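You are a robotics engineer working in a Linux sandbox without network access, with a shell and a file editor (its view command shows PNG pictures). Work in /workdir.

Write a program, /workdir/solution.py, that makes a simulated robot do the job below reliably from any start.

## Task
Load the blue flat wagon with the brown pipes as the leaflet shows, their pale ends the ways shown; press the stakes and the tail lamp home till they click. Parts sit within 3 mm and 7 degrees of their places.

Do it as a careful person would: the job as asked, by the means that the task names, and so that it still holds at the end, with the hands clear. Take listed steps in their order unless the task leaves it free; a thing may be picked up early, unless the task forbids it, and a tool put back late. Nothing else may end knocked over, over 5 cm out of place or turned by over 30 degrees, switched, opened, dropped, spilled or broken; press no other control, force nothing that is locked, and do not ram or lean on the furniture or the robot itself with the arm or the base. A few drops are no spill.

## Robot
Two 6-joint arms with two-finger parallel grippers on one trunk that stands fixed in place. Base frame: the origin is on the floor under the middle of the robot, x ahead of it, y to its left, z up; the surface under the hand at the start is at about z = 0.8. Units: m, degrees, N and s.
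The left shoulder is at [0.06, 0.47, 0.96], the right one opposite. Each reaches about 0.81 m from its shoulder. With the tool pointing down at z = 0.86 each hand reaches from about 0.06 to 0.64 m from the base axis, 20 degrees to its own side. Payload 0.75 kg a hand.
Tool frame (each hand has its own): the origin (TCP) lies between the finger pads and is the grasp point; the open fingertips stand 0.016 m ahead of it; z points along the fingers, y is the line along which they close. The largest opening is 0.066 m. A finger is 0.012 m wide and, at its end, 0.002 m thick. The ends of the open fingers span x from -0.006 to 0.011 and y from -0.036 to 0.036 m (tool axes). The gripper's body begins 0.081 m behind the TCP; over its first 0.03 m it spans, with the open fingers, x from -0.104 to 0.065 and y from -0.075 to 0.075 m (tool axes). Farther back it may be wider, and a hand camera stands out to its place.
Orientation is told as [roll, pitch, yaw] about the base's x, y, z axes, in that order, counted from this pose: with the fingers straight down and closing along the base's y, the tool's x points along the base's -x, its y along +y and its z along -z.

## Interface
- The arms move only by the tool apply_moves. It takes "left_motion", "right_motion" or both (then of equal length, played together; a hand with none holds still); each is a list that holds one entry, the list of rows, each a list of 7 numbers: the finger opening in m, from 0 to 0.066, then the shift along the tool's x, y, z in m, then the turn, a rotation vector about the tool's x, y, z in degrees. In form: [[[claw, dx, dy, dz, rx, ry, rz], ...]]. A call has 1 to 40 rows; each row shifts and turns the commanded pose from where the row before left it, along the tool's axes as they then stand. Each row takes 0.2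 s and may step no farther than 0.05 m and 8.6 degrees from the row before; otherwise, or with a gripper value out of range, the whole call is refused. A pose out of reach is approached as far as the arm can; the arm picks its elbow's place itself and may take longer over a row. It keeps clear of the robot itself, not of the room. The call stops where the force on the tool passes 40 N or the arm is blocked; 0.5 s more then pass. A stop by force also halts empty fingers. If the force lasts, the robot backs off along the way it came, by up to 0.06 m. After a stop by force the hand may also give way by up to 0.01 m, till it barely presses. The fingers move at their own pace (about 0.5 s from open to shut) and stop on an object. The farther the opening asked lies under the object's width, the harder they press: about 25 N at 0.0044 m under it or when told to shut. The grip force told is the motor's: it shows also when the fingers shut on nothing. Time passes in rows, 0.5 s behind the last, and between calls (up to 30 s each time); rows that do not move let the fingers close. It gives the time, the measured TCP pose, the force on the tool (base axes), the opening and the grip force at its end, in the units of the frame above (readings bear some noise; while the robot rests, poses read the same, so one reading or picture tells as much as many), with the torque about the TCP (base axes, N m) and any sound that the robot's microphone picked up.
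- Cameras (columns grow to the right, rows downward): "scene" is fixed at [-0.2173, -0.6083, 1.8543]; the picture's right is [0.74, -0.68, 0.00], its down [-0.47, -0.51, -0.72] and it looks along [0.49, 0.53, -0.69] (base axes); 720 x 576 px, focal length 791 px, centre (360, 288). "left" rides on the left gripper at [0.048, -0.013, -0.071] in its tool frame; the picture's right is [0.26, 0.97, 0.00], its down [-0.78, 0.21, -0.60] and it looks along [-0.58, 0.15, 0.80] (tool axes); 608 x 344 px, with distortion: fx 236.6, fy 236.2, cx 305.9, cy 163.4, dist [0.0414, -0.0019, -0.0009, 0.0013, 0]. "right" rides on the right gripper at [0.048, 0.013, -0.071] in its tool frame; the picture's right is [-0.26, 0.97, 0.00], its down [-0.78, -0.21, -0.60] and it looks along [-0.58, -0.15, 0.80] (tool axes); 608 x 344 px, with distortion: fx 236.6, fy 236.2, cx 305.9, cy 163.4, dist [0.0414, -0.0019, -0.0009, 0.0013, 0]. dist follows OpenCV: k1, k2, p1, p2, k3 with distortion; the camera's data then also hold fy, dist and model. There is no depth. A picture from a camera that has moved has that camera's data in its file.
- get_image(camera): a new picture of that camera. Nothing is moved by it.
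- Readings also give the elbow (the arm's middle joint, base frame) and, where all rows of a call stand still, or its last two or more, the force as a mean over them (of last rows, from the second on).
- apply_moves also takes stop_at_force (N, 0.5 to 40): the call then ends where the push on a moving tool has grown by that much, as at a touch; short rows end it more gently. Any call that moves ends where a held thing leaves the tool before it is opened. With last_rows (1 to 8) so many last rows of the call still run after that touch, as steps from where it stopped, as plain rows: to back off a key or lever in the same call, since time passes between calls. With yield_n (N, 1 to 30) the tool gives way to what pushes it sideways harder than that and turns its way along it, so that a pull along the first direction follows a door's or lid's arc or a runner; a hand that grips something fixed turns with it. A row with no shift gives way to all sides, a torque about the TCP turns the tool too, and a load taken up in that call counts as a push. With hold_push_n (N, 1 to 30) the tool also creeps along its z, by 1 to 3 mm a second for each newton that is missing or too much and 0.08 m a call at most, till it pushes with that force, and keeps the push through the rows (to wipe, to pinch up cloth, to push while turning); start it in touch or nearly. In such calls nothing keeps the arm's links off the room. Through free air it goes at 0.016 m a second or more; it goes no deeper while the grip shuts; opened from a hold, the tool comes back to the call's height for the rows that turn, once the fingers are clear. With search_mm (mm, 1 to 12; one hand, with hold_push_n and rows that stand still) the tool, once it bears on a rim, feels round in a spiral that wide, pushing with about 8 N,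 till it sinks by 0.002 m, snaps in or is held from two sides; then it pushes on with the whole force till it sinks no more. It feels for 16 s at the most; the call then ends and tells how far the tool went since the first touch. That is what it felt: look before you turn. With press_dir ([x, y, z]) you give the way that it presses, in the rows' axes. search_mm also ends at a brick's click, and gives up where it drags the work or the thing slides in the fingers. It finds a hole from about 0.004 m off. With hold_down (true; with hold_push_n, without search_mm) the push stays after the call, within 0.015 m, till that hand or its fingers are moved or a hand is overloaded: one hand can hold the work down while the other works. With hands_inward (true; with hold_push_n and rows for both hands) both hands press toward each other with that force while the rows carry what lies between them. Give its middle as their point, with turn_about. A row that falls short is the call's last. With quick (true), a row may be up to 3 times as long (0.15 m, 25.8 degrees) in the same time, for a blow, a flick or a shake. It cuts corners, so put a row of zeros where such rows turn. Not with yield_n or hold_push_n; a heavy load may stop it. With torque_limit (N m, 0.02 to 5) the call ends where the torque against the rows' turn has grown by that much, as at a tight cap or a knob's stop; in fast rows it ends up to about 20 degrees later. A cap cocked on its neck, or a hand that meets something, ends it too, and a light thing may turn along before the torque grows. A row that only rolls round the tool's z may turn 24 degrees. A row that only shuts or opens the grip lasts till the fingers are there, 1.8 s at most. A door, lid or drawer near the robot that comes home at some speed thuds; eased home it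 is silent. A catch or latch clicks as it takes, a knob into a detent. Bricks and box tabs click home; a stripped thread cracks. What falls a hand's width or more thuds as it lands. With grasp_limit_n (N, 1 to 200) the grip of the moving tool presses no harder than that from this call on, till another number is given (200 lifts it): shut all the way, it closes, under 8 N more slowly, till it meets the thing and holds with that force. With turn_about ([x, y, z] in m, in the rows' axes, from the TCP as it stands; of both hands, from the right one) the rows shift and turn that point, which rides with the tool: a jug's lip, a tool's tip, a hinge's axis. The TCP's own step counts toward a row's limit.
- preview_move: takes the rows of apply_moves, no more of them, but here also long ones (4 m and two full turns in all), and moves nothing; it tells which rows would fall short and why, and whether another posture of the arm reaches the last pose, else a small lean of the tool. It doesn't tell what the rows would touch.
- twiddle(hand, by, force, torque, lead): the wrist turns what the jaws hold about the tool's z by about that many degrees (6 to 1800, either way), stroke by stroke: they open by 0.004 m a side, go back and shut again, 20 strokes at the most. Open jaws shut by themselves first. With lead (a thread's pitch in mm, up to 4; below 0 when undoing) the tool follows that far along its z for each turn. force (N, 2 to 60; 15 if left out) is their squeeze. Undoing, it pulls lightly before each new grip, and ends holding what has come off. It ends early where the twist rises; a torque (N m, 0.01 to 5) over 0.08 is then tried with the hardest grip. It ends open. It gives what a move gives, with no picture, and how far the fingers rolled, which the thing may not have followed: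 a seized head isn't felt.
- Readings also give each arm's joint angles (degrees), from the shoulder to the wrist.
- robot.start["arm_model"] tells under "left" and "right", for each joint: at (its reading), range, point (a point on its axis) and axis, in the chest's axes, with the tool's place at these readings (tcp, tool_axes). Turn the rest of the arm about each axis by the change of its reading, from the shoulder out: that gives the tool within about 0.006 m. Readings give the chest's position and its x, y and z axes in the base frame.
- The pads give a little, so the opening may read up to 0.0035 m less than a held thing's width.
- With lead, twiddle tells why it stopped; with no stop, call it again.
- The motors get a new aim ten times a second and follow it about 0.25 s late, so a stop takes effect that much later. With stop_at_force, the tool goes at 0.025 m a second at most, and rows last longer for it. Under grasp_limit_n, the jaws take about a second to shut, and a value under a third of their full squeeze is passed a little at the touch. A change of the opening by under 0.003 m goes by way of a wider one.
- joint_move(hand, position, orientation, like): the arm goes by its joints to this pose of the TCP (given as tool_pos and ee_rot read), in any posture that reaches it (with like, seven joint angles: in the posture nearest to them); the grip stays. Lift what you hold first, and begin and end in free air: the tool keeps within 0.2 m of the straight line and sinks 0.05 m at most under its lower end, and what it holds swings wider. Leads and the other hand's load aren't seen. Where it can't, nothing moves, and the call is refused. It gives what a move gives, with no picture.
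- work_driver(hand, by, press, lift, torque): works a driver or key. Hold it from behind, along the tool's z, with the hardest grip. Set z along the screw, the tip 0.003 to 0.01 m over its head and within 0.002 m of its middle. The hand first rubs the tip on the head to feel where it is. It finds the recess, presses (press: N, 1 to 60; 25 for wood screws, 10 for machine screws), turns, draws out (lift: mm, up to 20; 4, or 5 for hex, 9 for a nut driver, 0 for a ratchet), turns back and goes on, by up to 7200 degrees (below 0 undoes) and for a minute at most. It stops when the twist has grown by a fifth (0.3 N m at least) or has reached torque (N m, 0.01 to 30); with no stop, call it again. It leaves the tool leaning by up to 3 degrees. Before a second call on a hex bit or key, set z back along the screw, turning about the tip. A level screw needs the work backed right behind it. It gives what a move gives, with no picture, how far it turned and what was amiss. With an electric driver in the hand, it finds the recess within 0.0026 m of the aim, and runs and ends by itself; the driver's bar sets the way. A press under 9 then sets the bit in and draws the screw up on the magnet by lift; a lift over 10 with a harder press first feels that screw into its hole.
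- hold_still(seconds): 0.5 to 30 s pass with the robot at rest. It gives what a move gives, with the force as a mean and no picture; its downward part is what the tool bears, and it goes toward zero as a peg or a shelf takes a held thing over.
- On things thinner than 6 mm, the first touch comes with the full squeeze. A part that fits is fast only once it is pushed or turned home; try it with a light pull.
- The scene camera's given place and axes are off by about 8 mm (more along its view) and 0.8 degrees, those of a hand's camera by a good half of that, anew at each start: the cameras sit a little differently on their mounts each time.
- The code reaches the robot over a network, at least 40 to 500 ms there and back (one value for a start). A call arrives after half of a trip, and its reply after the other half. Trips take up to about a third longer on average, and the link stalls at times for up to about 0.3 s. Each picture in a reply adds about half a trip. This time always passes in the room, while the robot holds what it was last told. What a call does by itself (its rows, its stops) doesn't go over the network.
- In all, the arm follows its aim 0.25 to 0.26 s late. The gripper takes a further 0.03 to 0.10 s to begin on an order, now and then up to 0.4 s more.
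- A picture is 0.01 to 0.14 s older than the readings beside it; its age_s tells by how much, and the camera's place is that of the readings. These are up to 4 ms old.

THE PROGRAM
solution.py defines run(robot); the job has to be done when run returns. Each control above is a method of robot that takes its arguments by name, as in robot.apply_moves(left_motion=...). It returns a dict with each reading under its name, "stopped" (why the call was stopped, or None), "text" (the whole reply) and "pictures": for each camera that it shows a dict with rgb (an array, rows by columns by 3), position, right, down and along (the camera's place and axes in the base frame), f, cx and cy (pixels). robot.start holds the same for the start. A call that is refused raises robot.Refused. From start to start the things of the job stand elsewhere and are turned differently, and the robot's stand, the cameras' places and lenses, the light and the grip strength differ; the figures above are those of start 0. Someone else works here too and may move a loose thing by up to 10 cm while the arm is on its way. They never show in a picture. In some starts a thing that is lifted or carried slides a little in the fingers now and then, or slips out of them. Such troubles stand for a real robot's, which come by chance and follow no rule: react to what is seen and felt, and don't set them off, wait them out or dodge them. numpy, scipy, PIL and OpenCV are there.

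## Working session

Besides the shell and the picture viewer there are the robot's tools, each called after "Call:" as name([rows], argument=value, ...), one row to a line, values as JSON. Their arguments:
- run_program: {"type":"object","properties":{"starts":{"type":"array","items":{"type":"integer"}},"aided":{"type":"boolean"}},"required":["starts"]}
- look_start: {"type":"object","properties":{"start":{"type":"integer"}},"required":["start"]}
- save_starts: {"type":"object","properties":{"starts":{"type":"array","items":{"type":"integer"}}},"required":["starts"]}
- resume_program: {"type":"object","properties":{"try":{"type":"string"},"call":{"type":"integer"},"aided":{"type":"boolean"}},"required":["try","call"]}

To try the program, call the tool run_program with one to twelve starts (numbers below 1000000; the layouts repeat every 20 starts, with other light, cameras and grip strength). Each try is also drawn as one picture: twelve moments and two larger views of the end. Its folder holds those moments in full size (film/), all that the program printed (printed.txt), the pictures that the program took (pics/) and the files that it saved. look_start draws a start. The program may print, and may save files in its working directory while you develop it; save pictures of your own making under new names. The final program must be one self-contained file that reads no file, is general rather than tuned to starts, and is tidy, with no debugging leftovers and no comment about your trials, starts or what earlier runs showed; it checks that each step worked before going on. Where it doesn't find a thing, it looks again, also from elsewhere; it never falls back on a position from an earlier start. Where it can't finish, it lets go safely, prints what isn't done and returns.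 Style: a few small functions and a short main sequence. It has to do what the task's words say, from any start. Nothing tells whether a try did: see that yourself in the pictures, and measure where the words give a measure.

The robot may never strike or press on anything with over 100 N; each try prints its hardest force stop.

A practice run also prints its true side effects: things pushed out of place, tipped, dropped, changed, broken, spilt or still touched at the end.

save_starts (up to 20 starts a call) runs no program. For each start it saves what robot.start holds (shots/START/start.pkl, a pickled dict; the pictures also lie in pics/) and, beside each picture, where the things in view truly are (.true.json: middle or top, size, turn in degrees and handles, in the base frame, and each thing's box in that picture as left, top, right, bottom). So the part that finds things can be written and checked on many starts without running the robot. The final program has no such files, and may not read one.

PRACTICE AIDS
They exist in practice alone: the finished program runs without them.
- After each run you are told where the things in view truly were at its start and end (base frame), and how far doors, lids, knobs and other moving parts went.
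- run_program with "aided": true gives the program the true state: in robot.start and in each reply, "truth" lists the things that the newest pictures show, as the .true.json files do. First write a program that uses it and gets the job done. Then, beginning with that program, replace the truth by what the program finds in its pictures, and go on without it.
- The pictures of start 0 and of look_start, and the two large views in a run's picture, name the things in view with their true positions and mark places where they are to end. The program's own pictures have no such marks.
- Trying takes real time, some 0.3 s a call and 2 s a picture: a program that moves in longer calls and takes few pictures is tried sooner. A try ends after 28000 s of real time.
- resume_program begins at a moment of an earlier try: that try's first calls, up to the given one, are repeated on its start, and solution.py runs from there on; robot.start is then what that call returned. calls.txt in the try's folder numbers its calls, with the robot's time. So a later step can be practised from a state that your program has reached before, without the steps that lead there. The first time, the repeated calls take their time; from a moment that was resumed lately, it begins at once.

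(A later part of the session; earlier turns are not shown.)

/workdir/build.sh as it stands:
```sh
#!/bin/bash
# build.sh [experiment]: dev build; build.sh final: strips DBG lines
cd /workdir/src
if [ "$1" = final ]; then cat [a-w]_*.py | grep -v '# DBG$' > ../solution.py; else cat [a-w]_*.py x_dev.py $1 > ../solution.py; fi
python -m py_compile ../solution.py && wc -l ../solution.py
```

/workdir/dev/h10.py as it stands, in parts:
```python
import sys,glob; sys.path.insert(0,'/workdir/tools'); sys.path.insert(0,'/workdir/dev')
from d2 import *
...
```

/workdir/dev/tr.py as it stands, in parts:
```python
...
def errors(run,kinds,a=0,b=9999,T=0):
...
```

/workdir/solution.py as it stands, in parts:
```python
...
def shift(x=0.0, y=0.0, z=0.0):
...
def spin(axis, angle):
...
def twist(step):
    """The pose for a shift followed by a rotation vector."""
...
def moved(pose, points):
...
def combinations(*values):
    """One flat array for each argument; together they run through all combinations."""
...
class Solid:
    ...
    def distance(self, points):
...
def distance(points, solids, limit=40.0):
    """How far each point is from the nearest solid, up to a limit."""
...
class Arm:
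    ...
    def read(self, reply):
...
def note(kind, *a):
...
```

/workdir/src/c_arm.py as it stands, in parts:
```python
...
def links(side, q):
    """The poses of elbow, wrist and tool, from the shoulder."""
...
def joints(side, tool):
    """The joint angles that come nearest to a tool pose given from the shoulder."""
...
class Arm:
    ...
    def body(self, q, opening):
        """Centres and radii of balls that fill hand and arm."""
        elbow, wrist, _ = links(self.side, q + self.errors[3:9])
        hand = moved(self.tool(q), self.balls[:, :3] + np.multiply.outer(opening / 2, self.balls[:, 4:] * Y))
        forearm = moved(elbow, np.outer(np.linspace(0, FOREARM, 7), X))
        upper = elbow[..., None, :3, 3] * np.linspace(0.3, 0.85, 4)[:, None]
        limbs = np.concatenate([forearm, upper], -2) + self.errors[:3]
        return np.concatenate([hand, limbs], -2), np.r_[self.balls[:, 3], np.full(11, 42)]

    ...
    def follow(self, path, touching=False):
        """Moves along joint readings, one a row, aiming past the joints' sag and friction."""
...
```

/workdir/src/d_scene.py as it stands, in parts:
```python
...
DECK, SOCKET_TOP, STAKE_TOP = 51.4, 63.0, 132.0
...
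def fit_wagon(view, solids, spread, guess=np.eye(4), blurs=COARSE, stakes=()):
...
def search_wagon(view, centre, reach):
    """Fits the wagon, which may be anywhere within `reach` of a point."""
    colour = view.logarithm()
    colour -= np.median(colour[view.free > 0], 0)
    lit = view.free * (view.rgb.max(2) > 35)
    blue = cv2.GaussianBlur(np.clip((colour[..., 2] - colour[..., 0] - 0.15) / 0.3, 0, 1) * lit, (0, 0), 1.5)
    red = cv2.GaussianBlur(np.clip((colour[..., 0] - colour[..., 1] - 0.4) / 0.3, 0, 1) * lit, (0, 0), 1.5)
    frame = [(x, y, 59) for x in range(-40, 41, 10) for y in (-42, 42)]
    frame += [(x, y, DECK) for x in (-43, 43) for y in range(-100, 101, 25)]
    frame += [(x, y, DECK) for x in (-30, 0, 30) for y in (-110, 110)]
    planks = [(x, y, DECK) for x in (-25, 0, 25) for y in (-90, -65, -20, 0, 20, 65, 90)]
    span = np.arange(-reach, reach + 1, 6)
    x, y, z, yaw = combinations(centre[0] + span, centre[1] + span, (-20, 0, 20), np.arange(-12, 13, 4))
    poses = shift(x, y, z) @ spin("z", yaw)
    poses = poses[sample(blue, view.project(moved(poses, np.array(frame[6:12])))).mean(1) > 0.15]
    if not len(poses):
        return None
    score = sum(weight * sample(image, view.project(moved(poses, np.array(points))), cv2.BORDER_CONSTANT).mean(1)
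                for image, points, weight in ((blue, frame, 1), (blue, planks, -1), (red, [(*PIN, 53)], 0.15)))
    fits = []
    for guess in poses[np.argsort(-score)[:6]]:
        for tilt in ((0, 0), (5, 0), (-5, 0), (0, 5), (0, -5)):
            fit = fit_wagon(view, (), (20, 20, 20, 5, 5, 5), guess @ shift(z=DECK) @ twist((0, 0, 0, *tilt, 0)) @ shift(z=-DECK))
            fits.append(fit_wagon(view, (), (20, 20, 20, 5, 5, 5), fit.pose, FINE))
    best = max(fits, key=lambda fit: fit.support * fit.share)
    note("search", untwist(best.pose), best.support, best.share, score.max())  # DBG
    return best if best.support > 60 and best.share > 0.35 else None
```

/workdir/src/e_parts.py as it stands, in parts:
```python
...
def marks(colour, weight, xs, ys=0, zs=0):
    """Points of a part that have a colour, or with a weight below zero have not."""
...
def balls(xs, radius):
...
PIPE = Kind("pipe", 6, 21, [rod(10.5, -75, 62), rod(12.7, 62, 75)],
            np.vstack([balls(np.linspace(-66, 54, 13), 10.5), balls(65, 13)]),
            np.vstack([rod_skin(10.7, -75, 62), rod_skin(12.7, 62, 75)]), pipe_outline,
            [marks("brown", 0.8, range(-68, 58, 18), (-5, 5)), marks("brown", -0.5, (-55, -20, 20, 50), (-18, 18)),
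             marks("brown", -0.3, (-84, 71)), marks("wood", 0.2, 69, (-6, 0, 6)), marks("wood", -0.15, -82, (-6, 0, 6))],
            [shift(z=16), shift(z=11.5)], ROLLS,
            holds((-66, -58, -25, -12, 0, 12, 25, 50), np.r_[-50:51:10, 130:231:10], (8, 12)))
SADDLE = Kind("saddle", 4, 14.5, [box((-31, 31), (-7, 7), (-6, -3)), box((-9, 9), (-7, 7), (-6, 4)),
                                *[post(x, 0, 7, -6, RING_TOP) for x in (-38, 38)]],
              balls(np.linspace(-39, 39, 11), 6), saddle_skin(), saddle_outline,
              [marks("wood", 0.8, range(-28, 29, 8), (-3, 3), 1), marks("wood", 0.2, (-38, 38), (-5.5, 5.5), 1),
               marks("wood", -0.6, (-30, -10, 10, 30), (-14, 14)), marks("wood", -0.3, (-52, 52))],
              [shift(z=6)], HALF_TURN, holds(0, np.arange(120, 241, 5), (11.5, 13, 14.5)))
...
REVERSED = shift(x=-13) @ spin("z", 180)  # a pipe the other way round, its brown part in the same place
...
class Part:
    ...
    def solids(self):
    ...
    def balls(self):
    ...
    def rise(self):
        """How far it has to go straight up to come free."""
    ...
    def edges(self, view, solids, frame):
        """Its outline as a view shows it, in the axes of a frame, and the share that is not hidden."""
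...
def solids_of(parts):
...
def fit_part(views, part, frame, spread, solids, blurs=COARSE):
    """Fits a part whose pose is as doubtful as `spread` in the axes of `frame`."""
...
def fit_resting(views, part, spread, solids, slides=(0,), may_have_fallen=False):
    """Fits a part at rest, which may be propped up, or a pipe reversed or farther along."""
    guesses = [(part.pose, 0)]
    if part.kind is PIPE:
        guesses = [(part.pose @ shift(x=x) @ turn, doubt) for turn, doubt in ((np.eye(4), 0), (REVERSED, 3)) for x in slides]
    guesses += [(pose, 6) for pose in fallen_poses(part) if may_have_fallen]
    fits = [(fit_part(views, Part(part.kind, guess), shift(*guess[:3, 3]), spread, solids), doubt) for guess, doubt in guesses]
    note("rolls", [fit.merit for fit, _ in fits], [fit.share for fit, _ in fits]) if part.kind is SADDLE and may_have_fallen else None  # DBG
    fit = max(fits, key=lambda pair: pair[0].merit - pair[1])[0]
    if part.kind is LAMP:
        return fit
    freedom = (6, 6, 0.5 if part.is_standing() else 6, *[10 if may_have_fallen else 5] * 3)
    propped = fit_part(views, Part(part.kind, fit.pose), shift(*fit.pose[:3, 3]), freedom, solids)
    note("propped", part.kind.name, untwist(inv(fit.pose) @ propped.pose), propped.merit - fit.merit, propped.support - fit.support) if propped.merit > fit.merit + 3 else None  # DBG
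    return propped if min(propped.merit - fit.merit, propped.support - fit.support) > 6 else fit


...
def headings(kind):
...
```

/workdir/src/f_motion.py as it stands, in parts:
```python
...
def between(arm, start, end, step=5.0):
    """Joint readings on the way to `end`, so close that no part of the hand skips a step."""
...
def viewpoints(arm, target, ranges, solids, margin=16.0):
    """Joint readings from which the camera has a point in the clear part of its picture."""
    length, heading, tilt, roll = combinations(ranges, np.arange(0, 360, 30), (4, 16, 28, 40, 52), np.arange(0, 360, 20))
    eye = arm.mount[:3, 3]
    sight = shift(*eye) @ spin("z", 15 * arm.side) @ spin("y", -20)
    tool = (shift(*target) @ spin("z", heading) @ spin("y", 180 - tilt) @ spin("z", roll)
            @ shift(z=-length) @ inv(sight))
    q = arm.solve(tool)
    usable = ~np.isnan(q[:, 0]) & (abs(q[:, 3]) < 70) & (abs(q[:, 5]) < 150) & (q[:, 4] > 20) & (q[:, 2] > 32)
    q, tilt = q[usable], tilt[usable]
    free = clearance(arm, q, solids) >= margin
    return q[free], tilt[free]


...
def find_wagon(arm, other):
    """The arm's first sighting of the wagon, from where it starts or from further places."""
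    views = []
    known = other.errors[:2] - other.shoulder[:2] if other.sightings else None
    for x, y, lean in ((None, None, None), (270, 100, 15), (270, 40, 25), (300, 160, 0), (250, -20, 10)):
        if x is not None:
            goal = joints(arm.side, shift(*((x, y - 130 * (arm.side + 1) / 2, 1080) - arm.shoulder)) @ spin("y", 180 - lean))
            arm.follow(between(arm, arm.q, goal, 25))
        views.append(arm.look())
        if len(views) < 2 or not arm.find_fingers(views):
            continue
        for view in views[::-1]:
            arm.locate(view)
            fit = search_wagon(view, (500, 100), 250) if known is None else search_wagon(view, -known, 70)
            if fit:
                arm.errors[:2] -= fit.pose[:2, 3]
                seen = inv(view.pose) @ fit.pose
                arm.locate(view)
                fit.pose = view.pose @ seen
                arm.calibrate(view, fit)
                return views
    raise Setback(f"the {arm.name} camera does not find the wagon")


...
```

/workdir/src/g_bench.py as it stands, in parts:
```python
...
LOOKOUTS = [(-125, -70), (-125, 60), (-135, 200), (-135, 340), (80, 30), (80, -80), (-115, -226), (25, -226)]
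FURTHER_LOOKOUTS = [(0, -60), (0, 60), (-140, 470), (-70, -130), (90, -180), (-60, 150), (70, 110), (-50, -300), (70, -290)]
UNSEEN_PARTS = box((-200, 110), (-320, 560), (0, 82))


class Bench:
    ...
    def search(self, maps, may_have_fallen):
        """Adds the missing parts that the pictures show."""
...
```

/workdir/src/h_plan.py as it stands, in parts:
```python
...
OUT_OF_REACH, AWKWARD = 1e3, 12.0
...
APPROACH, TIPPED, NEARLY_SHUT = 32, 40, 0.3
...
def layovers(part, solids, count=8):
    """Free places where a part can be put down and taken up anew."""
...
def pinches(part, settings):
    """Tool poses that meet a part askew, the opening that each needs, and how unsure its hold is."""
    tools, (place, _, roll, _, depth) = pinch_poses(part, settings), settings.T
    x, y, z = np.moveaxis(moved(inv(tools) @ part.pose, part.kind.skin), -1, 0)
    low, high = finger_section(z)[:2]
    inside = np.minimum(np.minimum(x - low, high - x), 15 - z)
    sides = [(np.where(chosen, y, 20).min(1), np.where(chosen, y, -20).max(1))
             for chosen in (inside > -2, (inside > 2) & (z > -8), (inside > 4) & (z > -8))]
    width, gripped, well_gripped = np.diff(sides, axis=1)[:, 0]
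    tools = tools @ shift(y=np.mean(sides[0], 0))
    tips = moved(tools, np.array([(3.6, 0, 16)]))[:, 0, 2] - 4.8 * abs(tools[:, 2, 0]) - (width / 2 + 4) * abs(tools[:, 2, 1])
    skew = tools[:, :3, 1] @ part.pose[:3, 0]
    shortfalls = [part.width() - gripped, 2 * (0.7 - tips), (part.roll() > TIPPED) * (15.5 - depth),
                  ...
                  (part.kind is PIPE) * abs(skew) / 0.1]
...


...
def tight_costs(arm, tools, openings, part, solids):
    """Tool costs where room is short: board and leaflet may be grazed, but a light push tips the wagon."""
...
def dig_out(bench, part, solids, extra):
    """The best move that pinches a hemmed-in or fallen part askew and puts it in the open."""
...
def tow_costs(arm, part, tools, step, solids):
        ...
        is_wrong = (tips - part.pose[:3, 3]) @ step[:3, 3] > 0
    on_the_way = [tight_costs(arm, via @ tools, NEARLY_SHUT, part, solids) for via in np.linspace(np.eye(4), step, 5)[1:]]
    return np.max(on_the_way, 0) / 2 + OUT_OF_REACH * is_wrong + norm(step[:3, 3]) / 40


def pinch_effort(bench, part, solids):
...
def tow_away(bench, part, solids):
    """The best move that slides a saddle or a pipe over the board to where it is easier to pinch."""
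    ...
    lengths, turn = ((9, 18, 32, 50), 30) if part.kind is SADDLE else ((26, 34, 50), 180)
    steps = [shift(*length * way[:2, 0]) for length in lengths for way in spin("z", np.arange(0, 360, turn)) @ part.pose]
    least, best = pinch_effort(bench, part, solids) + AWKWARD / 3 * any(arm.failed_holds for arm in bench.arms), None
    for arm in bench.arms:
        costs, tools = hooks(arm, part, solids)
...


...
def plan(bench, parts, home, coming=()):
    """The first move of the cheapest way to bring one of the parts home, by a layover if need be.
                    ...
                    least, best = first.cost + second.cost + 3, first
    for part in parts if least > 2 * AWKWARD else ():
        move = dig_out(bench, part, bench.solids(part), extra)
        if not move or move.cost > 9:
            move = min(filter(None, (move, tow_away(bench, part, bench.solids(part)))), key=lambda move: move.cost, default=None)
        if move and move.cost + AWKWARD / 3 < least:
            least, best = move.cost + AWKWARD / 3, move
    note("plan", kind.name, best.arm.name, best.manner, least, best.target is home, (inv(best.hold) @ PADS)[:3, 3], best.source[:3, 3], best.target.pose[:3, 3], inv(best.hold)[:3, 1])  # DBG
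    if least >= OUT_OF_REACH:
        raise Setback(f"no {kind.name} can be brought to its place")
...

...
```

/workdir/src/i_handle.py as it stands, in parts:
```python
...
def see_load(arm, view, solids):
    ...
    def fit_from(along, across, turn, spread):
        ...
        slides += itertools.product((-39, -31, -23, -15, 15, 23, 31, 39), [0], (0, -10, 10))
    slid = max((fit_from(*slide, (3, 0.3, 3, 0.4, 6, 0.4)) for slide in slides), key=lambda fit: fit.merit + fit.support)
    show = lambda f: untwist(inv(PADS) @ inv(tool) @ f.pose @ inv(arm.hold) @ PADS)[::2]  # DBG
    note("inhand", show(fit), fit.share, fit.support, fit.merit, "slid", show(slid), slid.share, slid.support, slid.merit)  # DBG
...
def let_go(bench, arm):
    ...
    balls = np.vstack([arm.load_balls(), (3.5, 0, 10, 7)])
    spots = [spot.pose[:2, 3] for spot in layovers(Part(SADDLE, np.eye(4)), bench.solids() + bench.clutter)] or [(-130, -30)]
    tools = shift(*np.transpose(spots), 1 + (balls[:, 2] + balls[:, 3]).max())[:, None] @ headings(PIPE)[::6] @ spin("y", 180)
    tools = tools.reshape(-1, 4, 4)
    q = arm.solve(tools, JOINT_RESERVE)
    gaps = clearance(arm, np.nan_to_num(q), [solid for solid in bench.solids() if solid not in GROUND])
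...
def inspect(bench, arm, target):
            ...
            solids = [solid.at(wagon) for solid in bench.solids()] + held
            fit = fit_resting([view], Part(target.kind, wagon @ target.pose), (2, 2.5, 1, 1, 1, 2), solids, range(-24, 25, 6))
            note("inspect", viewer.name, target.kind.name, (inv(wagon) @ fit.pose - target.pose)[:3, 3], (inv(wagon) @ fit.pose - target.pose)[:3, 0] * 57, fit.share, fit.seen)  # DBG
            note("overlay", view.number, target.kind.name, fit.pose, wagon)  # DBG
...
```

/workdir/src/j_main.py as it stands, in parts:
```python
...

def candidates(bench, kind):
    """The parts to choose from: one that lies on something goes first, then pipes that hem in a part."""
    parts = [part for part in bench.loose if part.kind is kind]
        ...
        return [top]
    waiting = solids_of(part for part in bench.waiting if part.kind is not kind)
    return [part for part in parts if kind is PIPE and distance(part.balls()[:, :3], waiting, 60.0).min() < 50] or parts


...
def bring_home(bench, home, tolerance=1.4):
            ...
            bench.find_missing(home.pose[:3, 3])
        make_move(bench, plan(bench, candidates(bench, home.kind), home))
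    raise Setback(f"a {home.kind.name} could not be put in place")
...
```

```bash
cd /workdir; mv src/y_*.py old/exp/; ./build.sh final; python - <<'EOF'
import ast,re,collections
s=open('/workdir/solution.py').read(); t=ast.parse(s)
words=collections.Counter(re.findall(r'[A-Za-z_]\w*',s))
names=set()
for n in ast.walk(t):
    if isinstance(n,(ast.FunctionDef,ast.ClassDef)): names.add(n.name)
for n in t.body:
    if isinstance(n,ast.Assign):
        for x in ast.walk(n):
            if isinstance(x,ast.Name) and isinstance(x.ctx,ast.Store): names.add(x.id)
print('unused top',[n for n in names if words[n]<2])
for f in ast.walk(t):
    if isinstance(f,ast.FunctionDef):
        st={x.id for x in ast.walk(f) if isinstance(x,ast.Name) and isinstance(x.ctx,ast.Store)}|{a.arg for a in f.args.args}
        ld={x.id for x in ast.walk(f) if isinstance(x,ast.Name) and isinstance(x.ctx,ast.Load)}
        u=st-ld-{'_','self'}
        if u: print('unused local',f.name,u)
attrs=collections.Counter((x.attr,type(x.ctx).__name__) for x in ast.walk(t) if isinstance(x,ast.Attribute))
print('attrs never read',[a for a,c in attrs if c=='Store' and (a,'Load') not in attrs])
for i,l in enumerate(s.split('\n')):
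    if len(l)>120: print(i+1,len(l),l.strip()[:70])
EOF
```

```text
2005 ../solution.py
unused top []
unused local body {'wrist'}
attrs never read []
218 123 response = np.maximum(np.einsum("nmc,nc->nm", 2 * rise[:, 5:-5] / (lev
279 127 sizes = self.view.lens["f"] * (radii + 1.5) / np.maximum((centres - se
626 129 fit = fit_wagon(view, (), (20, 20, 20, 5, 5, 5), guess @ shift(z=DECK)
756 121 marks("brown", -0.3, (-84, 71)), marks("wood", 0.2, 69, (-6, 0, 6)), m
847 125 guesses = [(part.pose @ shift(x=x) @ turn, doubt) for turn, doubt in (
849 127 fits = [(fit_part(views, Part(part.kind, guess), shift(*guess[:3, 3]),
919 122 poses, bonus = np.concatenate([poses for poses, _ in groups]), np.conc
1032 121 length, heading, tilt, roll = combinations(ranges, np.arange(0, 360, 3
1071 125 goal = joints(arm.side, shift(*((x, y - 130 * (arm.side + 1) / 2, 1080
1114 124 FURTHER_LOOKOUTS = [(0, -60), (0, 60), (-140, 470), (-70, -130), (90, 
1312 126 tips = moved(tools, np.array([(3.6, 0, 16)]))[:, 0, 2] - 4.8 * abs(too
1407 122 on_the_way = [tight_costs(arm, via @ tools, NEARLY_SHUT, part, solids)
1420 121 steps = [shift(*length * way[:2, 0]) for length in lengths for way in 
1473 129 move = min(filter(None, (move, tow_away(bench, part, bench.solids(part
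1663 121 slid = max((fit_from(*slide, (3, 0.3, 3, 0.4, 6, 0.4)) for slide in sl
1788 125 spots = [spot.pose[:2, 3] for spot in layovers(Part(SADDLE, np.eye(4))
1789 126 tools = shift(*np.transpose(spots), 1 + (balls[:, 2] + balls[:, 3]).ma
1828 126 fit = fit_resting([view], Part(target.kind, wagon @ target.pose), (2, 
```

```bash
cd /workdir; sed -n 40,122p src/a_geometry.py; cat src/b_vision.py; sed -n 219,330p src/e_parts.py
```

```text
    angle = np.radians(angle)
    i, j = {"x": (1, 2), "y": (2, 0), "z": (0, 1)}[axis]
    pose = np.tile(np.eye(4), np.shape(angle) + (1, 1))
    pose[..., i, i] = pose[..., j, j] = np.cos(angle)
    pose[..., j, i], pose[..., i, j] = np.sin(angle), -np.sin(angle)
    return pose


def twist(step):
    """The pose for a shift followed by a rotation vector."""
    step = np.array(step, float)
    pose = shift(step[..., 0], step[..., 1], step[..., 2])
    pose[..., :3, :3] = Rotation.from_rotvec(step[..., 3:], degrees=True).as_matrix()
    return pose


def untwist(pose):
    turn = Rotation.from_matrix(pose[..., :3, :3].copy()).as_rotvec(degrees=True)
    return np.concatenate([pose[..., :3, 3], turn], -1)


def inv(pose):
    return np.linalg.inv(pose)


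def norm(vector):
    return np.linalg.norm(vector, axis=-1)


def unit(vector):
    return vector / (norm(vector)[..., None] + 1e-12)


def moved(pose, points):
    return points @ np.swapaxes(pose[..., :3, :3], -1, -2) + pose[..., None, :3, 3]


def combinations(*values):
    """One flat array for each argument; together they run through all combinations."""
    return [grid.ravel().astype(float) for grid in np.meshgrid(*values, indexing="ij")]


class Solid:
    """A box, or a cylinder about its z axis."""

    def __init__(self, pose, half, is_round=False):
        self.pose, self.half, self.is_round = pose, np.array(half, float), is_round
        self.extent = np.abs(pose[:3, :3]) @ self.half

    def at(self, pose):
        return Solid(pose @ self.pose, self.half, self.is_round)

    def distance(self, points):
        local = np.abs((points - self.pose[:3, 3]) @ self.pose[:3, :3])
        if self.is_round:
            over = np.stack([norm(local[..., :2]), local[..., 2]], -1) - self.half[1:]
        else:
            over = local - self.half
        return norm(np.maximum(over, 0)) + np.minimum(over.max(-1), 0)


def box(*spans):
    spans = np.array(spans, float)
    return Solid(shift(*spans.mean(1)), np.abs(spans[:, 1] - spans[:, 0]) / 2)


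def post(x, y, radius, low, high):
    return Solid(shift(x, y, (low + high) / 2), [radius, radius, (high - low) / 2], True)


def distance(points, solids, limit=40.0):
    """How far each point is from the nearest solid, up to a limit."""
    flat = points.reshape(-1, 3)
    result = np.full(len(flat), limit)
    x, y, z = np.ascontiguousarray(flat.T)
    for solid in solids:
        (cx, cy, cz), (rx, ry, rz) = solid.pose[:3, 3], solid.extent + limit
        near = np.flatnonzero((abs(z - cz) < rz) & (abs(y - cy) < ry) & (abs(x - cx) < rx))
        if len(near):
            result[near] = np.minimum(result[near], solid.distance(flat[near]))
    return result.reshape(points.shape[:-1])


# ---------------------------------------------------------------- fitting outlines to pictures

# How an edge shows: weights on the relative rise of red, green and blue towards the inside of
# the thing, and whether it is a thin dark line instead of a step.
BLUE = (-2, 0, 2, 0)
RED = (1.4, -1.4, 0, 0)
YELLOW = (0.4, 0.9, -1.3, 0)
BROWN = (2.6, -2, -0.6, 0)
WOOD = (2.2, 0.6, -1.5, 0)
PALE = (-2, 2.2, 0.2, 0)
LIGHT = (0.3, 1.2, 0, 0)
DARK = (-0.67, -0.67, -0.67, 0)
SEAM = (2.8, 2.8, 2.8, 1)
COARSE = (5, 4, 3, 2, 2, 1.5, 1.2, 1, 0.8, 0.8)
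FINE = (2, 1.5, 1.2, 1, 0.8, 0.8)


def edge(points, along, inward, look):
    columns = (points, along, inward, look)
    return np.hstack([np.broadcast_to(c, (len(points), np.shape(c)[-1])) for c in columns])


def line(start, end, inward, look, count):
    start, end = np.array(start, float), np.array(end, float)
    points = start + (np.arange(count)[:, None] + 0.5) / count * (end - start)
    return edge(points, unit(end - start), inward, look)


def circle(centre, radius, look, count=20):
    out = spin("z", np.arange(count) * 360 / count)[:, :3, 0]
    return edge(centre + radius * out, np.cross(Z, out), -out, look)


class View:
    """A hand camera's picture, with the camera's pose and the pixels the fingers leave free."""

    def __init__(self, picture, q, width):
        self.lens = {key: picture[key] for key in ("f", "fy", "cx", "cy", "dist")}
        self.rgb, self.q, self.width = picture["rgb"], q, width
        self.free = np.ones(self.rgb.shape[:2], np.float32)
        self.pose = np.eye(4)

    def logarithm(self):
        return np.log(cv2.GaussianBlur(self.rgb.astype(np.float32), (0, 0), 0.5) + 12)

    def project(self, points):
        local = (points - self.pose[:3, 3]) @ self.pose[:3, :3]
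        depth = np.maximum(local[..., 2], 1.0)
        x, y = local[..., 0] / depth, local[..., 1] / depth
        k1, k2, p1, p2, _ = self.lens["dist"]
        square = np.minimum(x * x + y * y, 4)
        scale = 1 + k1 * square + k2 * square ** 2
        u = x * scale + 2 * p1 * x * y + p2 * (square + 2 * x * x)
        v = y * scale + 2 * p2 * x * y + p1 * (square + 2 * y * y)
        return np.stack([self.lens["cx"] + self.lens["f"] * u,
                         self.lens["cy"] + self.lens["fy"] * v], -1)

    def sees(self, points, solids=()):
        """Which points are in the picture and hidden neither by the fingers nor by solids."""
        seen = sample(self.free, self.project(points), cv2.BORDER_CONSTANT) > 0.99
        if solids and seen.any():
            to_eye = self.pose[:3, 3] - points[seen]
            steps = np.r_[1.5, 3:100:3, 100:300:8]
            steps = np.minimum(steps, norm(to_eye)[:, None])[..., None]
            rays = points[seen][:, None] + steps * unit(to_eye)[:, None]
            seen[seen] = distance(rays, solids, 1.0).min(1) > -0.7
        return seen


def sample(image, pixels, border=cv2.BORDER_REPLICATE):
    flat = np.clip(pixels.reshape(-1, 2), -1e4, 1e4).astype(np.float32)
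    grid = np.pad(flat, ((0, 512 - len(flat) % 512), (0, 0))).reshape(-1, 512, 2)
    values = cv2.remap(image, grid, None, cv2.INTER_LINEAR, borderMode=border)
    return values.reshape(-1, *image.shape[2:])[:len(flat)].reshape(pixels.shape[:-1] + image.shape[2:])


def trace(view, edges, pose):
    """Edge points in the picture: pixels, pixels per mm of shift, and the ways along and inward."""
    points = moved(pose, edges[:, :3])
    pixels = view.project(points)
    slope = np.stack([view.project(points + 0.01 * axis) - pixels for axis in pose[:3, :3].T], -1) * 100
    along = unit(np.einsum("nij,nj->ni", slope, edges[:, 3:6]))
    across = along[:, ::-1] * (-1, 1)
    return pixels, slope, along, across * np.sign(np.einsum("ni,nij,nj->n", across, slope, edges[:, 6:9]))[:, None]


def match(view, edges, pose, blur, thinning):
    """For each edge point: how far off the picture shows it, how clearly, and its derivatives."""
    pixels, slope, along, across = trace(view, edges, pose)
    offsets = np.arange(-int(3 * blur) - 4, int(3 * blur) + 4.1, 0.5)
    is_step = 1 - edges[:, 12:]
    path = pixels[:, None] + (offsets + thinning * is_step)[..., None] * across[:, None]
    colours = np.mean([sample(view.rgb, path + k * along[:, None]) for k in (-1.2, 0, 1.2)], 0) + 12
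    rise = np.where(is_step[..., None], 6 * gaussian_filter1d(colours, 1.5, 1, order=1),
                    11 * gaussian_filter1d(colours, 1.7, 1, order=2))
    level = gaussian_filter1d(colours, 1.5, 1)
    response = np.maximum(np.einsum("nmc,nc->nm", 2 * rise[:, 5:-5] / (level[:, :-10] + level[:, 10:]), edges[:, 9:12]), 0)
    before, here, after = response[:, :-2], response[:, 1:-1], response[:, 2:]
    is_peak = (here >= before) & (here > after)
    peaks = offsets[6:-6] + is_peak * 0.25 * (before - after) / np.minimum(before + after - 2 * here, -1e-9)
    votes = is_peak * np.minimum(here, 0.7) ** 2 * np.exp(-0.5 * (peaks / blur) ** 2)
    total = votes.sum(1)
    pull = np.einsum("ni,nij->nj", across, slope)
    jacobian = np.hstack([pull, np.radians(np.cross(edges[:, :3], pull)), is_step])
    return (votes * peaks).sum(1) / (total + 1e-9), total / (total + 0.15), jacobian


class Fit:
    """Moves outlines onto pictures, from a guess that may be off by `spread` in its own axes.

    Blur makes things look a little fatter or thinner than they are; that is fitted too.
    """

    def __init__(self, sights, guess, spread, blurs=COARSE, start=None):
        prior = np.diag(1 / np.square([*spread, 0.4]))
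        sights = [(view, edges) for view, edges in sights if len(edges)]
        self.pose = guess if start is None else start
        self.support, self.share, self.thinning, information = 0.0, 0.0, 0.0, 0.0
        for blur in blurs if sights else ():
            matches = [match(view, edges, self.pose, blur, self.thinning) for view, edges in sights]
            error, weight, jacobian = map(np.concatenate, zip(*matches))
            trust = weight / (1 + len(weight) / 25) / min(blur, 1) ** 2 * 4
            information = jacobian.T @ (jacobian * trust[:, None])
            drift = np.r_[untwist(inv(guess) @ self.pose), self.thinning]
            step = np.linalg.solve(information + prior, jacobian.T @ (trust * error) - prior @ drift)
            self.pose, self.thinning = self.pose @ twist(step[:6]), np.clip(self.thinning + step[6], -1.2, 1.2)
            self.support, self.share = weight.sum(), weight.mean()
        self.covariance = np.linalg.inv(information + prior)[:6, :6]
        # Edges that show count for a pose, those that fail to show count against it.
        self.merit = self.support - 0.3 * sum(len(edges) for _, edges in sights)


class ColourMap:
    """How much each pixel of a view looks like each material, and how far its ray goes."""

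    def __init__(self, view, tint, solids):
        self.view = view
        red, yellow = np.moveaxis(-np.diff(view.logarithm()) - tint, -1, 0)
        maps = {"yellow": np.clip((yellow - red - 0.18) / 0.2, 0, 1),
                "red": np.clip((red - yellow - 0.33) / 0.2, 0, 1)}
        maps["brown"] = np.clip((red - 0.7 * yellow - 0.06) / 0.08, 0, 1) * (1 - maps["red"])
        maps["wood"] = np.clip((red + yellow - 0.08) / 0.15, 0, 1) * np.clip(1 - sum(maps.values()), 0, 1)
        self.maps = {name: cv2.GaussianBlur(np.uint8(255 * image), (0, 0), 1) for name, image in maps.items()}
        lens, (rows, columns) = view.lens, view.free.shape
        matrix = np.array([(lens["f"], 0, lens["cx"]), (0, lens["fy"], lens["cy"]), (0, 0, 1)])
        pixels = np.stack(np.meshgrid(np.arange(1.5, columns, 4), np.arange(1.5, rows, 4)), -1)
        flat = cv2.undistortPoints(pixels.reshape(-1, 1, 2), matrix, np.array(lens["dist"]))[:, 0]
        rays, depth = unit(np.c_[flat, np.ones(len(flat))]) @ view.pose[:3, :3].T, np.zeros(len(flat))
        for _ in range(24):
            depth += distance(view.pose[:3, 3] + depth[:, None] * rays, solids, 50.0)
        self.depth = view.free * cv2.resize(depth.reshape(pixels.shape[:2]).astype(np.float32), (columns, rows))

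    def clearness(self, points, pixels):
        span = norm(points - self.view.pose[:3, 3])
        return (span < sample(self.depth, pixels) * 1.02) * np.minimum(200 / span, 1.2) ** 3

    def erase(self, centres, radii):
        sizes = self.view.lens["f"] * (radii + 1.5) / np.maximum((centres - self.view.pose[:3, 3]) @ self.view.pose[:3, 2], 50)
        for pixel, size in zip(np.clip(self.view.project(centres), -3e3, 3e3), sizes):
            for image in self.maps.values():
                cv2.circle(image, np.int32(pixel).tolist(), int(size) + 1, 0, -1)


def evidence(maps, colour, points):
    """How much points have a colour in the pictures that show them."""
    total, weights = 0.0, 0.06
    for colours in maps:
        pixels = colours.view.project(points)
        weight = colours.clearness(points, pixels)
        total, weights = total + weight * sample(colours.maps[colour], pixels) / 255, weights + weight
    return total / weights

    note("rolls", [fit.merit for fit, _ in fits], [fit.share for fit, _ in fits]) if part.kind is SADDLE and may_have_fallen else None  # DBG
    fit = max(fits, key=lambda pair: pair[0].merit - pair[1])[0]
    if part.kind is LAMP:
        return fit
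    freedom = (6, 6, 0.5 if part.is_standing() else 6, *[10 if may_have_fallen else 5] * 3)
    propped = fit_part(views, Part(part.kind, fit.pose), shift(*fit.pose[:3, 3]), freedom, solids)
    note("propped", part.kind.name, untwist(inv(fit.pose) @ propped.pose), propped.merit - fit.merit, propped.support - fit.support) if propped.merit > fit.merit + 3 else None  # DBG
    return propped if min(propped.merit - fit.merit, propped.support - fit.support) > 6 else fit


def likeness(maps, kind, poses):
    return sum(weight * evidence(maps, colour, moved(poses, points)).mean(-1)
               for colour, weight, points in kind.colours)


def board_tint(views):
    """The board's colour in one camera, from its brightest and greyest pixels."""
    points = np.stack(combinations(*[np.arange(*span, 8) for span in BOARD], 0), -1)
    colour = np.vstack([sample(view.logarithm(), view.project(points[view.sees(points, WAGON + [LEAFLET])]))
                        for view in views])
    tint = -np.diff(colour[colour.sum(1) > np.median(colour.sum(1))], axis=1)
    return np.median(tint[tint.sum(1) < np.percentile(tint.sum(1), 60)], 0)


def headings(kind):
    return spin("z", np.arange(0, 360 if kind in (PIPE, LAMP) else 180, 5))


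def resting_points(solids, radius):
    """Where balls let down over each point of the grid come to rest."""
    points = GRID.reshape(-1, 3) + 180 * Z
    falling = np.arange(len(points))
    while len(falling):
        gaps = distance(points[falling], solids) - radius
        falling = falling[gaps > 0.5]
        points[falling, 2] -= np.maximum(gaps[gaps > 0.5], 1.2)
    return points


def piled(maps, kind, solids):
    """Poses in which a part would lie on top of other things, wherever its colour shows."""
    along, radius = kind.balls[:, 0], kind.balls[0, 3]
    points = resting_points([solid for solid in solids if solid.extent[:2].max() > 6], radius)
    shows = np.max([evidence(maps, kind.colours[0][0], points + rise * Z) for rise in (0, 12, 24, 36)], 0)
    places = points[(shows > 0.3) & (points[:, 2] < STAKE_TOP + 15)] * (1, 1, 0)
    poses = (shift(*places.T)[:, None] @ headings(kind)).reshape(-1, 4, 4)
    cells = (moved(poses, kind.balls[:, :3]) - GRID[0, 0])[..., :2] / GRID_STEP
    under = sample(np.float32(points[:, 2].reshape(GRID.shape[:2])), cells)
    back, front = np.nonzero(np.outer(along < 0, along > 0))
    slopes = (under[:, front] - under[:, back]) / (along[front] - along[back])
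    heights = under[:, back] - slopes * along[back]
    height, slope = (values[np.arange(len(poses)), heights.argmax(1)] for values in (heights, slopes))
    poses = shift(z=height) @ poses @ spin("y", -np.degrees(np.arctan(slope)))
    return poses[(height > radius + 3) & (abs(slope) < 1.2)]


def on_ground(maps, kind, rest):
    """Poses in which a part rests on the board or in a cradle, wherever its colour shows."""
    colour, _, points = kind.colours[0]
    places = OPEN_GROUND[evidence(maps, colour, OPEN_GROUND + moved(rest, points).mean(0) * Z) > 0.3]
    poses = (shift(*places.T)[:, None] @ headings(kind)[:1 if rest[2, 0] > 0.5 else None] @ rest).reshape(-1, 4, 4)
    cradled = (norm((poses[:, None, :2, 3] - CRADLES) / (5, 35)).min(1) < 1) & (abs(poses[:, 0, 0]) < 0.15)
    return poses[cradled == (rest is kind.rests[0])] if kind is PIPE else poses


def candidates(maps, kind, solids, may_have_fallen):
    """Poses where the colours suit a kind of part, and a bonus for usual ones."""
    colour, _, points = kind.colours[0]
    groups = [(on_ground(maps, kind, rest), 0.15 * (rest[2, 0] > 0.5)) for rest in kind.rests]
    if may_have_fallen:
        groups.append((piled(maps, kind, solids), -0.04))
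    poses, bonus = np.concatenate([poses for poses, _ in groups]), np.concatenate([np.full(len(a), b) for a, b in groups])
    for point in points[[2, -3]]:
        shows = evidence(maps, colour, moved(poses, point[None])[:, 0]) > 0.15
        poses, bonus = poses[shows], bonus[shows]
    return poses, bonus


def search_parts(maps, kind, count, solids, may_have_fallen):
    """Up to `count` parts of a kind that the pictures show."""
    (poses, bonus), parts = candidates(maps, kind, solids, may_have_fallen), []
    slides = range(-70, 71, 7) if may_have_fallen else (0, -5, 5)
    for _ in range(count + 4):
        scores = likeness(maps, kind, poses) + bonus
        poses, bonus, scores = (values[scores > 0.4] for values in (poses, bonus, scores))
        if len(parts) == count or not len(poses):
            break
        part = Part(kind, poses[scores.argmax()])
        centres = part.balls()[:, :3]
        best = sorted(maps, key=lambda colours: -colours.clearness(centres, colours.view.project(centres)).sum())
        spread = (4, 4, 3, 3, 3, 5) if bonus[scores.argmax()] < 0 else (4, 4, 1, 0.5, 0.5, 5)
        fit = fit_resting([colours.view for colours in best[:3]], part, spread,
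                          solids + [solid for other in parts for solid in other.solids()], slides, may_have_fallen)
        note("found", kind.name, fit.pose[:3, 3], fit.pose[:3, 0], Part(kind, fit.pose).roll(), scores.max(), fit.share, fit.seen)  # DBG
        if fit.share > max(0.3, 1 - scores.max()) and fit.seen > 0.25:
            part.pose = fit.pose
            parts.append(part)
            for colours in maps:
                colours.erase(part.balls()[:, :3], part.balls()[:, 3])
        apart = distance(poses[:, :3, 3], part.solids()) > 5
        poses, bonus = poses[apart], bonus[apart]
    return parts
```

```bash
cd /workdir; python - <<'EOF'
import sys; sys.path.insert(0,'/workdir/tools'); from ed import *
sub('j_main.py','def candidates(bench, kind):','def choices(bench, kind):')
sub('j_main.py','plan(bench, candidates(bench, home.kind), home)','plan(bench, choices(bench, home.kind), home)')
sub('j_main.py','''    return [part for part in parts if kind is PIPE and distance(part.balls()[:, :3], waiting, 60.0).min() < 50] or parts
''','''    near = [part for part in parts if distance(part.balls()[:, :3], waiting, 60.0).min() < 50]
    return near if near and kind is PIPE else parts
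''')
sub('j_main.py','if part.kind is not kind)','if part.kind is SADDLE)')
sub('j_main.py','then pipes that hem in a part.','then pipes that hem in a saddle.')
sub('c_arm.py','''        elbow, wrist, _ = links(self.side, q + self.errors[3:9])
''','''        elbow = links(self.side, q + self.errors[3:9])[0]
''')
sub('b_vision.py','''    response = np.maximum(np.einsum("nmc,nc->nm", 2 * rise[:, 5:-5] / (level[:, :-10] + level[:, 10:]), edges[:, 9:12]), 0)
''','''    contrast = 2 * rise[:, 5:-5] / (level[:, :-10] + level[:, 10:])
    response = np.maximum(np.einsum("nmc,nc->nm", contrast, edges[:, 9:12]), 0)
''')
sub('b_vision.py','''        sizes = self.view.lens["f"] * (radii + 1.5) / np.maximum((centres - self.view.pose[:3, 3]) @ self.view.pose[:3, 2], 50)
''','''        depths = (centres - self.view.pose[:3, 3]) @ self.view.pose[:3, 2]
        sizes = self.view.lens["f"] * (radii + 1.5) / np.maximum(depths, 50)
''')
sub('d_scene.py','''            fit = fit_wagon(view, (), (20, 20, 20, 5, 5, 5), guess @ shift(z=DECK) @ twist((0, 0, 0, *tilt, 0)) @ shift(z=-DECK))
''','''            tilted = guess @ shift(z=DECK) @ twist((0, 0, 0, *tilt, 0)) @ shift(z=-DECK)
            fit = fit_wagon(view, (), (20, 20, 20, 5, 5, 5), tilted)
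''')
sub('e_parts.py','''             marks("brown", -0.3, (-84, 71)), marks("wood", 0.2, 69, (-6, 0, 6)), marks("wood", -0.15, -82, (-6, 0, 6))],
''','''             marks("brown", -0.3, (-84, 71)), marks("wood", 0.2, 69, (-6, 0, 6)),
             marks("wood", -0.15, -82, (-6, 0, 6))],
''')
sub('e_parts.py','''        guesses = [(part.pose @ shift(x=x) @ turn, doubt) for turn, doubt in ((np.eye(4), 0), (REVERSED, 3)) for x in slides]
''','''        guesses = [(part.pose @ shift(x=x) @ turn, doubt)
                   for turn, doubt in ((np.eye(4), 0), (REVERSED, 3)) for x in slides]
''')
sub('e_parts.py','''    fits = [(fit_part(views, Part(part.kind, guess), shift(*guess[:3, 3]), spread, solids), doubt) for guess, doubt in guesses]
''','''    fits = [(fit_part(views, Part(part.kind, guess), shift(*guess[:3, 3]), spread, solids), doubt)
            for guess, doubt in guesses]
''')
sub('e_parts.py','''    poses, bonus = np.concatenate([poses for poses, _ in groups]), np.concatenate([np.full(len(a), b) for a, b in groups])
''','''    bonus = np.concatenate([np.full(len(poses), bonus) for poses, bonus in groups])
    poses = np.concatenate([poses for poses, _ in groups])
''')
sub('e_parts.py','''        fit = fit_resting([colours.view for colours in best[:3]], part, spread,
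                          solids + [solid for other in parts for solid in other.solids()], slides, may_have_fallen)
''','''        views = [colours.view for colours in best[:3]]
        fit = fit_resting(views, part, spread, solids + solids_of(parts), slides, may_have_fallen)
''')
sub('f_motion.py','''    length, heading, tilt, roll = combinations(ranges, np.arange(0, 360, 30), (4, 16, 28, 40, 52), np.arange(0, 360, 20))
''','''    length, heading, tilt, roll = combinations(ranges, range(0, 360, 30), range(4, 53, 12), range(0, 360, 20))
''')
sub('f_motion.py','''            goal = joints(arm.side, shift(*((x, y - 130 * (arm.side + 1) / 2, 1080) - arm.shoulder)) @ spin("y", 180 - lean))
            arm.follow(between(arm, arm.q, goal, 25))
''','''            place = (x, y - 130 * (arm.name == "right"), 1080) - arm.shoulder
            arm.follow(between(arm, arm.q, joints(arm.side, shift(*place) @ spin("y", 180 - lean)), 25))
''')
sub('g_bench.py','''FURTHER_LOOKOUTS = [(0, -60), (0, 60), (-140, 470), (-70, -130), (90, -180), (-60, 150), (70, 110), (-50, -300), (70, -290)]
''','''FURTHER_LOOKOUTS = [(0, -60), (0, 60), (-140, 470), (-70, -130), (90, -180), (-60, 150), (70, 110), (-50, -300),
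                    (70, -290)]
''')
sub('h_plan.py','''    tips = moved(tools, np.array([(3.6, 0, 16)]))[:, 0, 2] - 4.8 * abs(tools[:, 2, 0]) - (width / 2 + 4) * abs(tools[:, 2, 1])
''','''    tips = (moved(tools, np.array([(3.6, 0, 16)]))[:, 0, 2]
            - 4.8 * abs(tools[:, 2, 0]) - (width / 2 + 4) * abs(tools[:, 2, 1]))
''')
sub('h_plan.py','''    on_the_way = [tight_costs(arm, via @ tools, NEARLY_SHUT, part, solids) for via in np.linspace(np.eye(4), step, 5)[1:]]
''','''    vias = np.linspace(np.eye(4), step, 5)[1:]
    on_the_way = [tight_costs(arm, via @ tools, NEARLY_SHUT, part, solids) for via in vias]
''')
sub('h_plan.py','''    steps = [shift(*length * way[:2, 0]) for length in lengths for way in spin("z", np.arange(0, 360, turn)) @ part.pose]
    least, best = pinch_effort(bench, part, solids) + AWKWARD / 3 * any(arm.failed_holds for arm in bench.arms), None
''','''    ways = (spin("z", np.arange(0, 360, turn)) @ part.pose)[:, :2, 0]
    steps = [shift(*length * way) for length in lengths for way in ways]
    least, best = pinch_effort(bench, part, solids) + AWKWARD / 3 * any(arm.failed_holds for arm in bench.arms), None
''')
cut('h_plan.py','    for part in parts if least > 2 * AWKWARD','    note("plan"','''    for part in parts if least > 2 * AWKWARD else ():
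        ways_out = [dig_out(bench, part, bench.solids(part), extra)]
        if not ways_out[0] or ways_out[0].cost > 0.75 * AWKWARD:
            ways_out.append(tow_away(bench, part, bench.solids(part)))
        for move in filter(None, ways_out):
            if move.cost + AWKWARD / 3 < least:
                least, best = move.cost + AWKWARD / 3, move
''')
sub('i_handle.py','''    slid = max((fit_from(*slide, (3, 0.3, 3, 0.4, 6, 0.4)) for slide in slides), key=lambda fit: fit.merit + fit.support)
''','''    fits = [fit_from(*start, (3, 0.3, 3, 0.4, 6, 0.4)) for start in slides]
    slid = max(fits, key=lambda fit: fit.merit + fit.support)
''')
sub('i_handle.py','''    spots = [spot.pose[:2, 3] for spot in layovers(Part(SADDLE, np.eye(4)), bench.solids() + bench.clutter)] or [(-130, -30)]
    tools = shift(*np.transpose(spots), 1 + (balls[:, 2] + balls[:, 3]).max())[:, None] @ headings(PIPE)[::6] @ spin("y", 180)
    tools = tools.reshape(-1, 4, 4)
''','''    spots = [spot.pose[:2, 3] for spot in layovers(Part(SADDLE, np.eye(4)), bench.solids() + bench.clutter)]
    places = shift(*np.transpose(spots or LOOKOUTS[:2]), 1 + (balls[:, 2] + balls[:, 3]).max())
    tools = (places[:, None] @ headings(PIPE)[::6] @ spin("y", 180)).reshape(-1, 4, 4)
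''')
sub('i_handle.py','''            fit = fit_resting([view], Part(target.kind, wagon @ target.pose), (2, 2.5, 1, 1, 1, 2), solids, range(-24, 25, 6))
''','''            expected = Part(target.kind, wagon @ target.pose)
            fit = fit_resting([view], expected, (2, 2.5, 1, 1, 1, 2), solids, range(-24, 25, 6))
''')
EOF
cat > dev/lint.py <<'EOF'
import ast,re,collections,builtins
s=open('/workdir/solution.py').read(); t=ast.parse(s)
words=collections.Counter(re.findall(r'[A-Za-z_]\w*',s))
top=[]
for n in t.body:
    if isinstance(n,(ast.FunctionDef,ast.ClassDef)): top.append(n.name)
    if isinstance(n,ast.Assign): top+=[x.id for tg in n.targets for x in ast.walk(tg) if isinstance(x,ast.Name)]
    if isinstance(n,(ast.Import,ast.ImportFrom)): top+=[a.asname or a.name for a in n.names]
print('dups',[k for k,c in collections.Counter(top).items() if c>1],'unused',[n for n in top if words[n]<2])
funcs={n.name for n in t.body if isinstance(n,ast.FunctionDef)}
for f in ast.walk(t):
    if isinstance(f,ast.FunctionDef):
        st={x.id for x in ast.walk(f) if isinstance(x,ast.Name) and isinstance(x.ctx,ast.Store)}|{a.arg for x in ast.walk(f) if isinstance(x,ast.arguments) for a in x.args+([x.vararg] if x.vararg else [])+([x.kwarg] if x.kwarg else [])}|{x.name for x in ast.walk(f) if isinstance(x,(ast.FunctionDef,ast.ExceptHandler)) and x is not f}
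        ld={x.id for x in ast.walk(f) if isinstance(x,ast.Name) and isinstance(x.ctx,ast.Load)}
        if st-ld-{'_','self',None}: print('unused local',f.name,st-ld-{'_','self',None})
        called={x.func.id for x in ast.walk(f) if isinstance(x,ast.Call) and isinstance(x.func,ast.Name)}
        if st&funcs&called: print('shadow+call',f.name,st&funcs&called)
        und=ld-st-set(top)-set(dir(builtins))
        if und and f in t.body: print('undefined',f.name,und)
for i,l in enumerate(s.split('\n')):
    if len(l)>120: print(i+1,len(l),l.strip()[:70])
print('dbg' if re.search(r'\bnote\(|DBG|Spy',s) else 'clean')
EOF
./build.sh final; python dev/lint.py; ./build.sh
```

```text
2020 ../solution.py
dups [] unused []
undefined glide {'step', 'touching'}
undefined lower {'step', 'touching'}
clean
2090 ../solution.py
```

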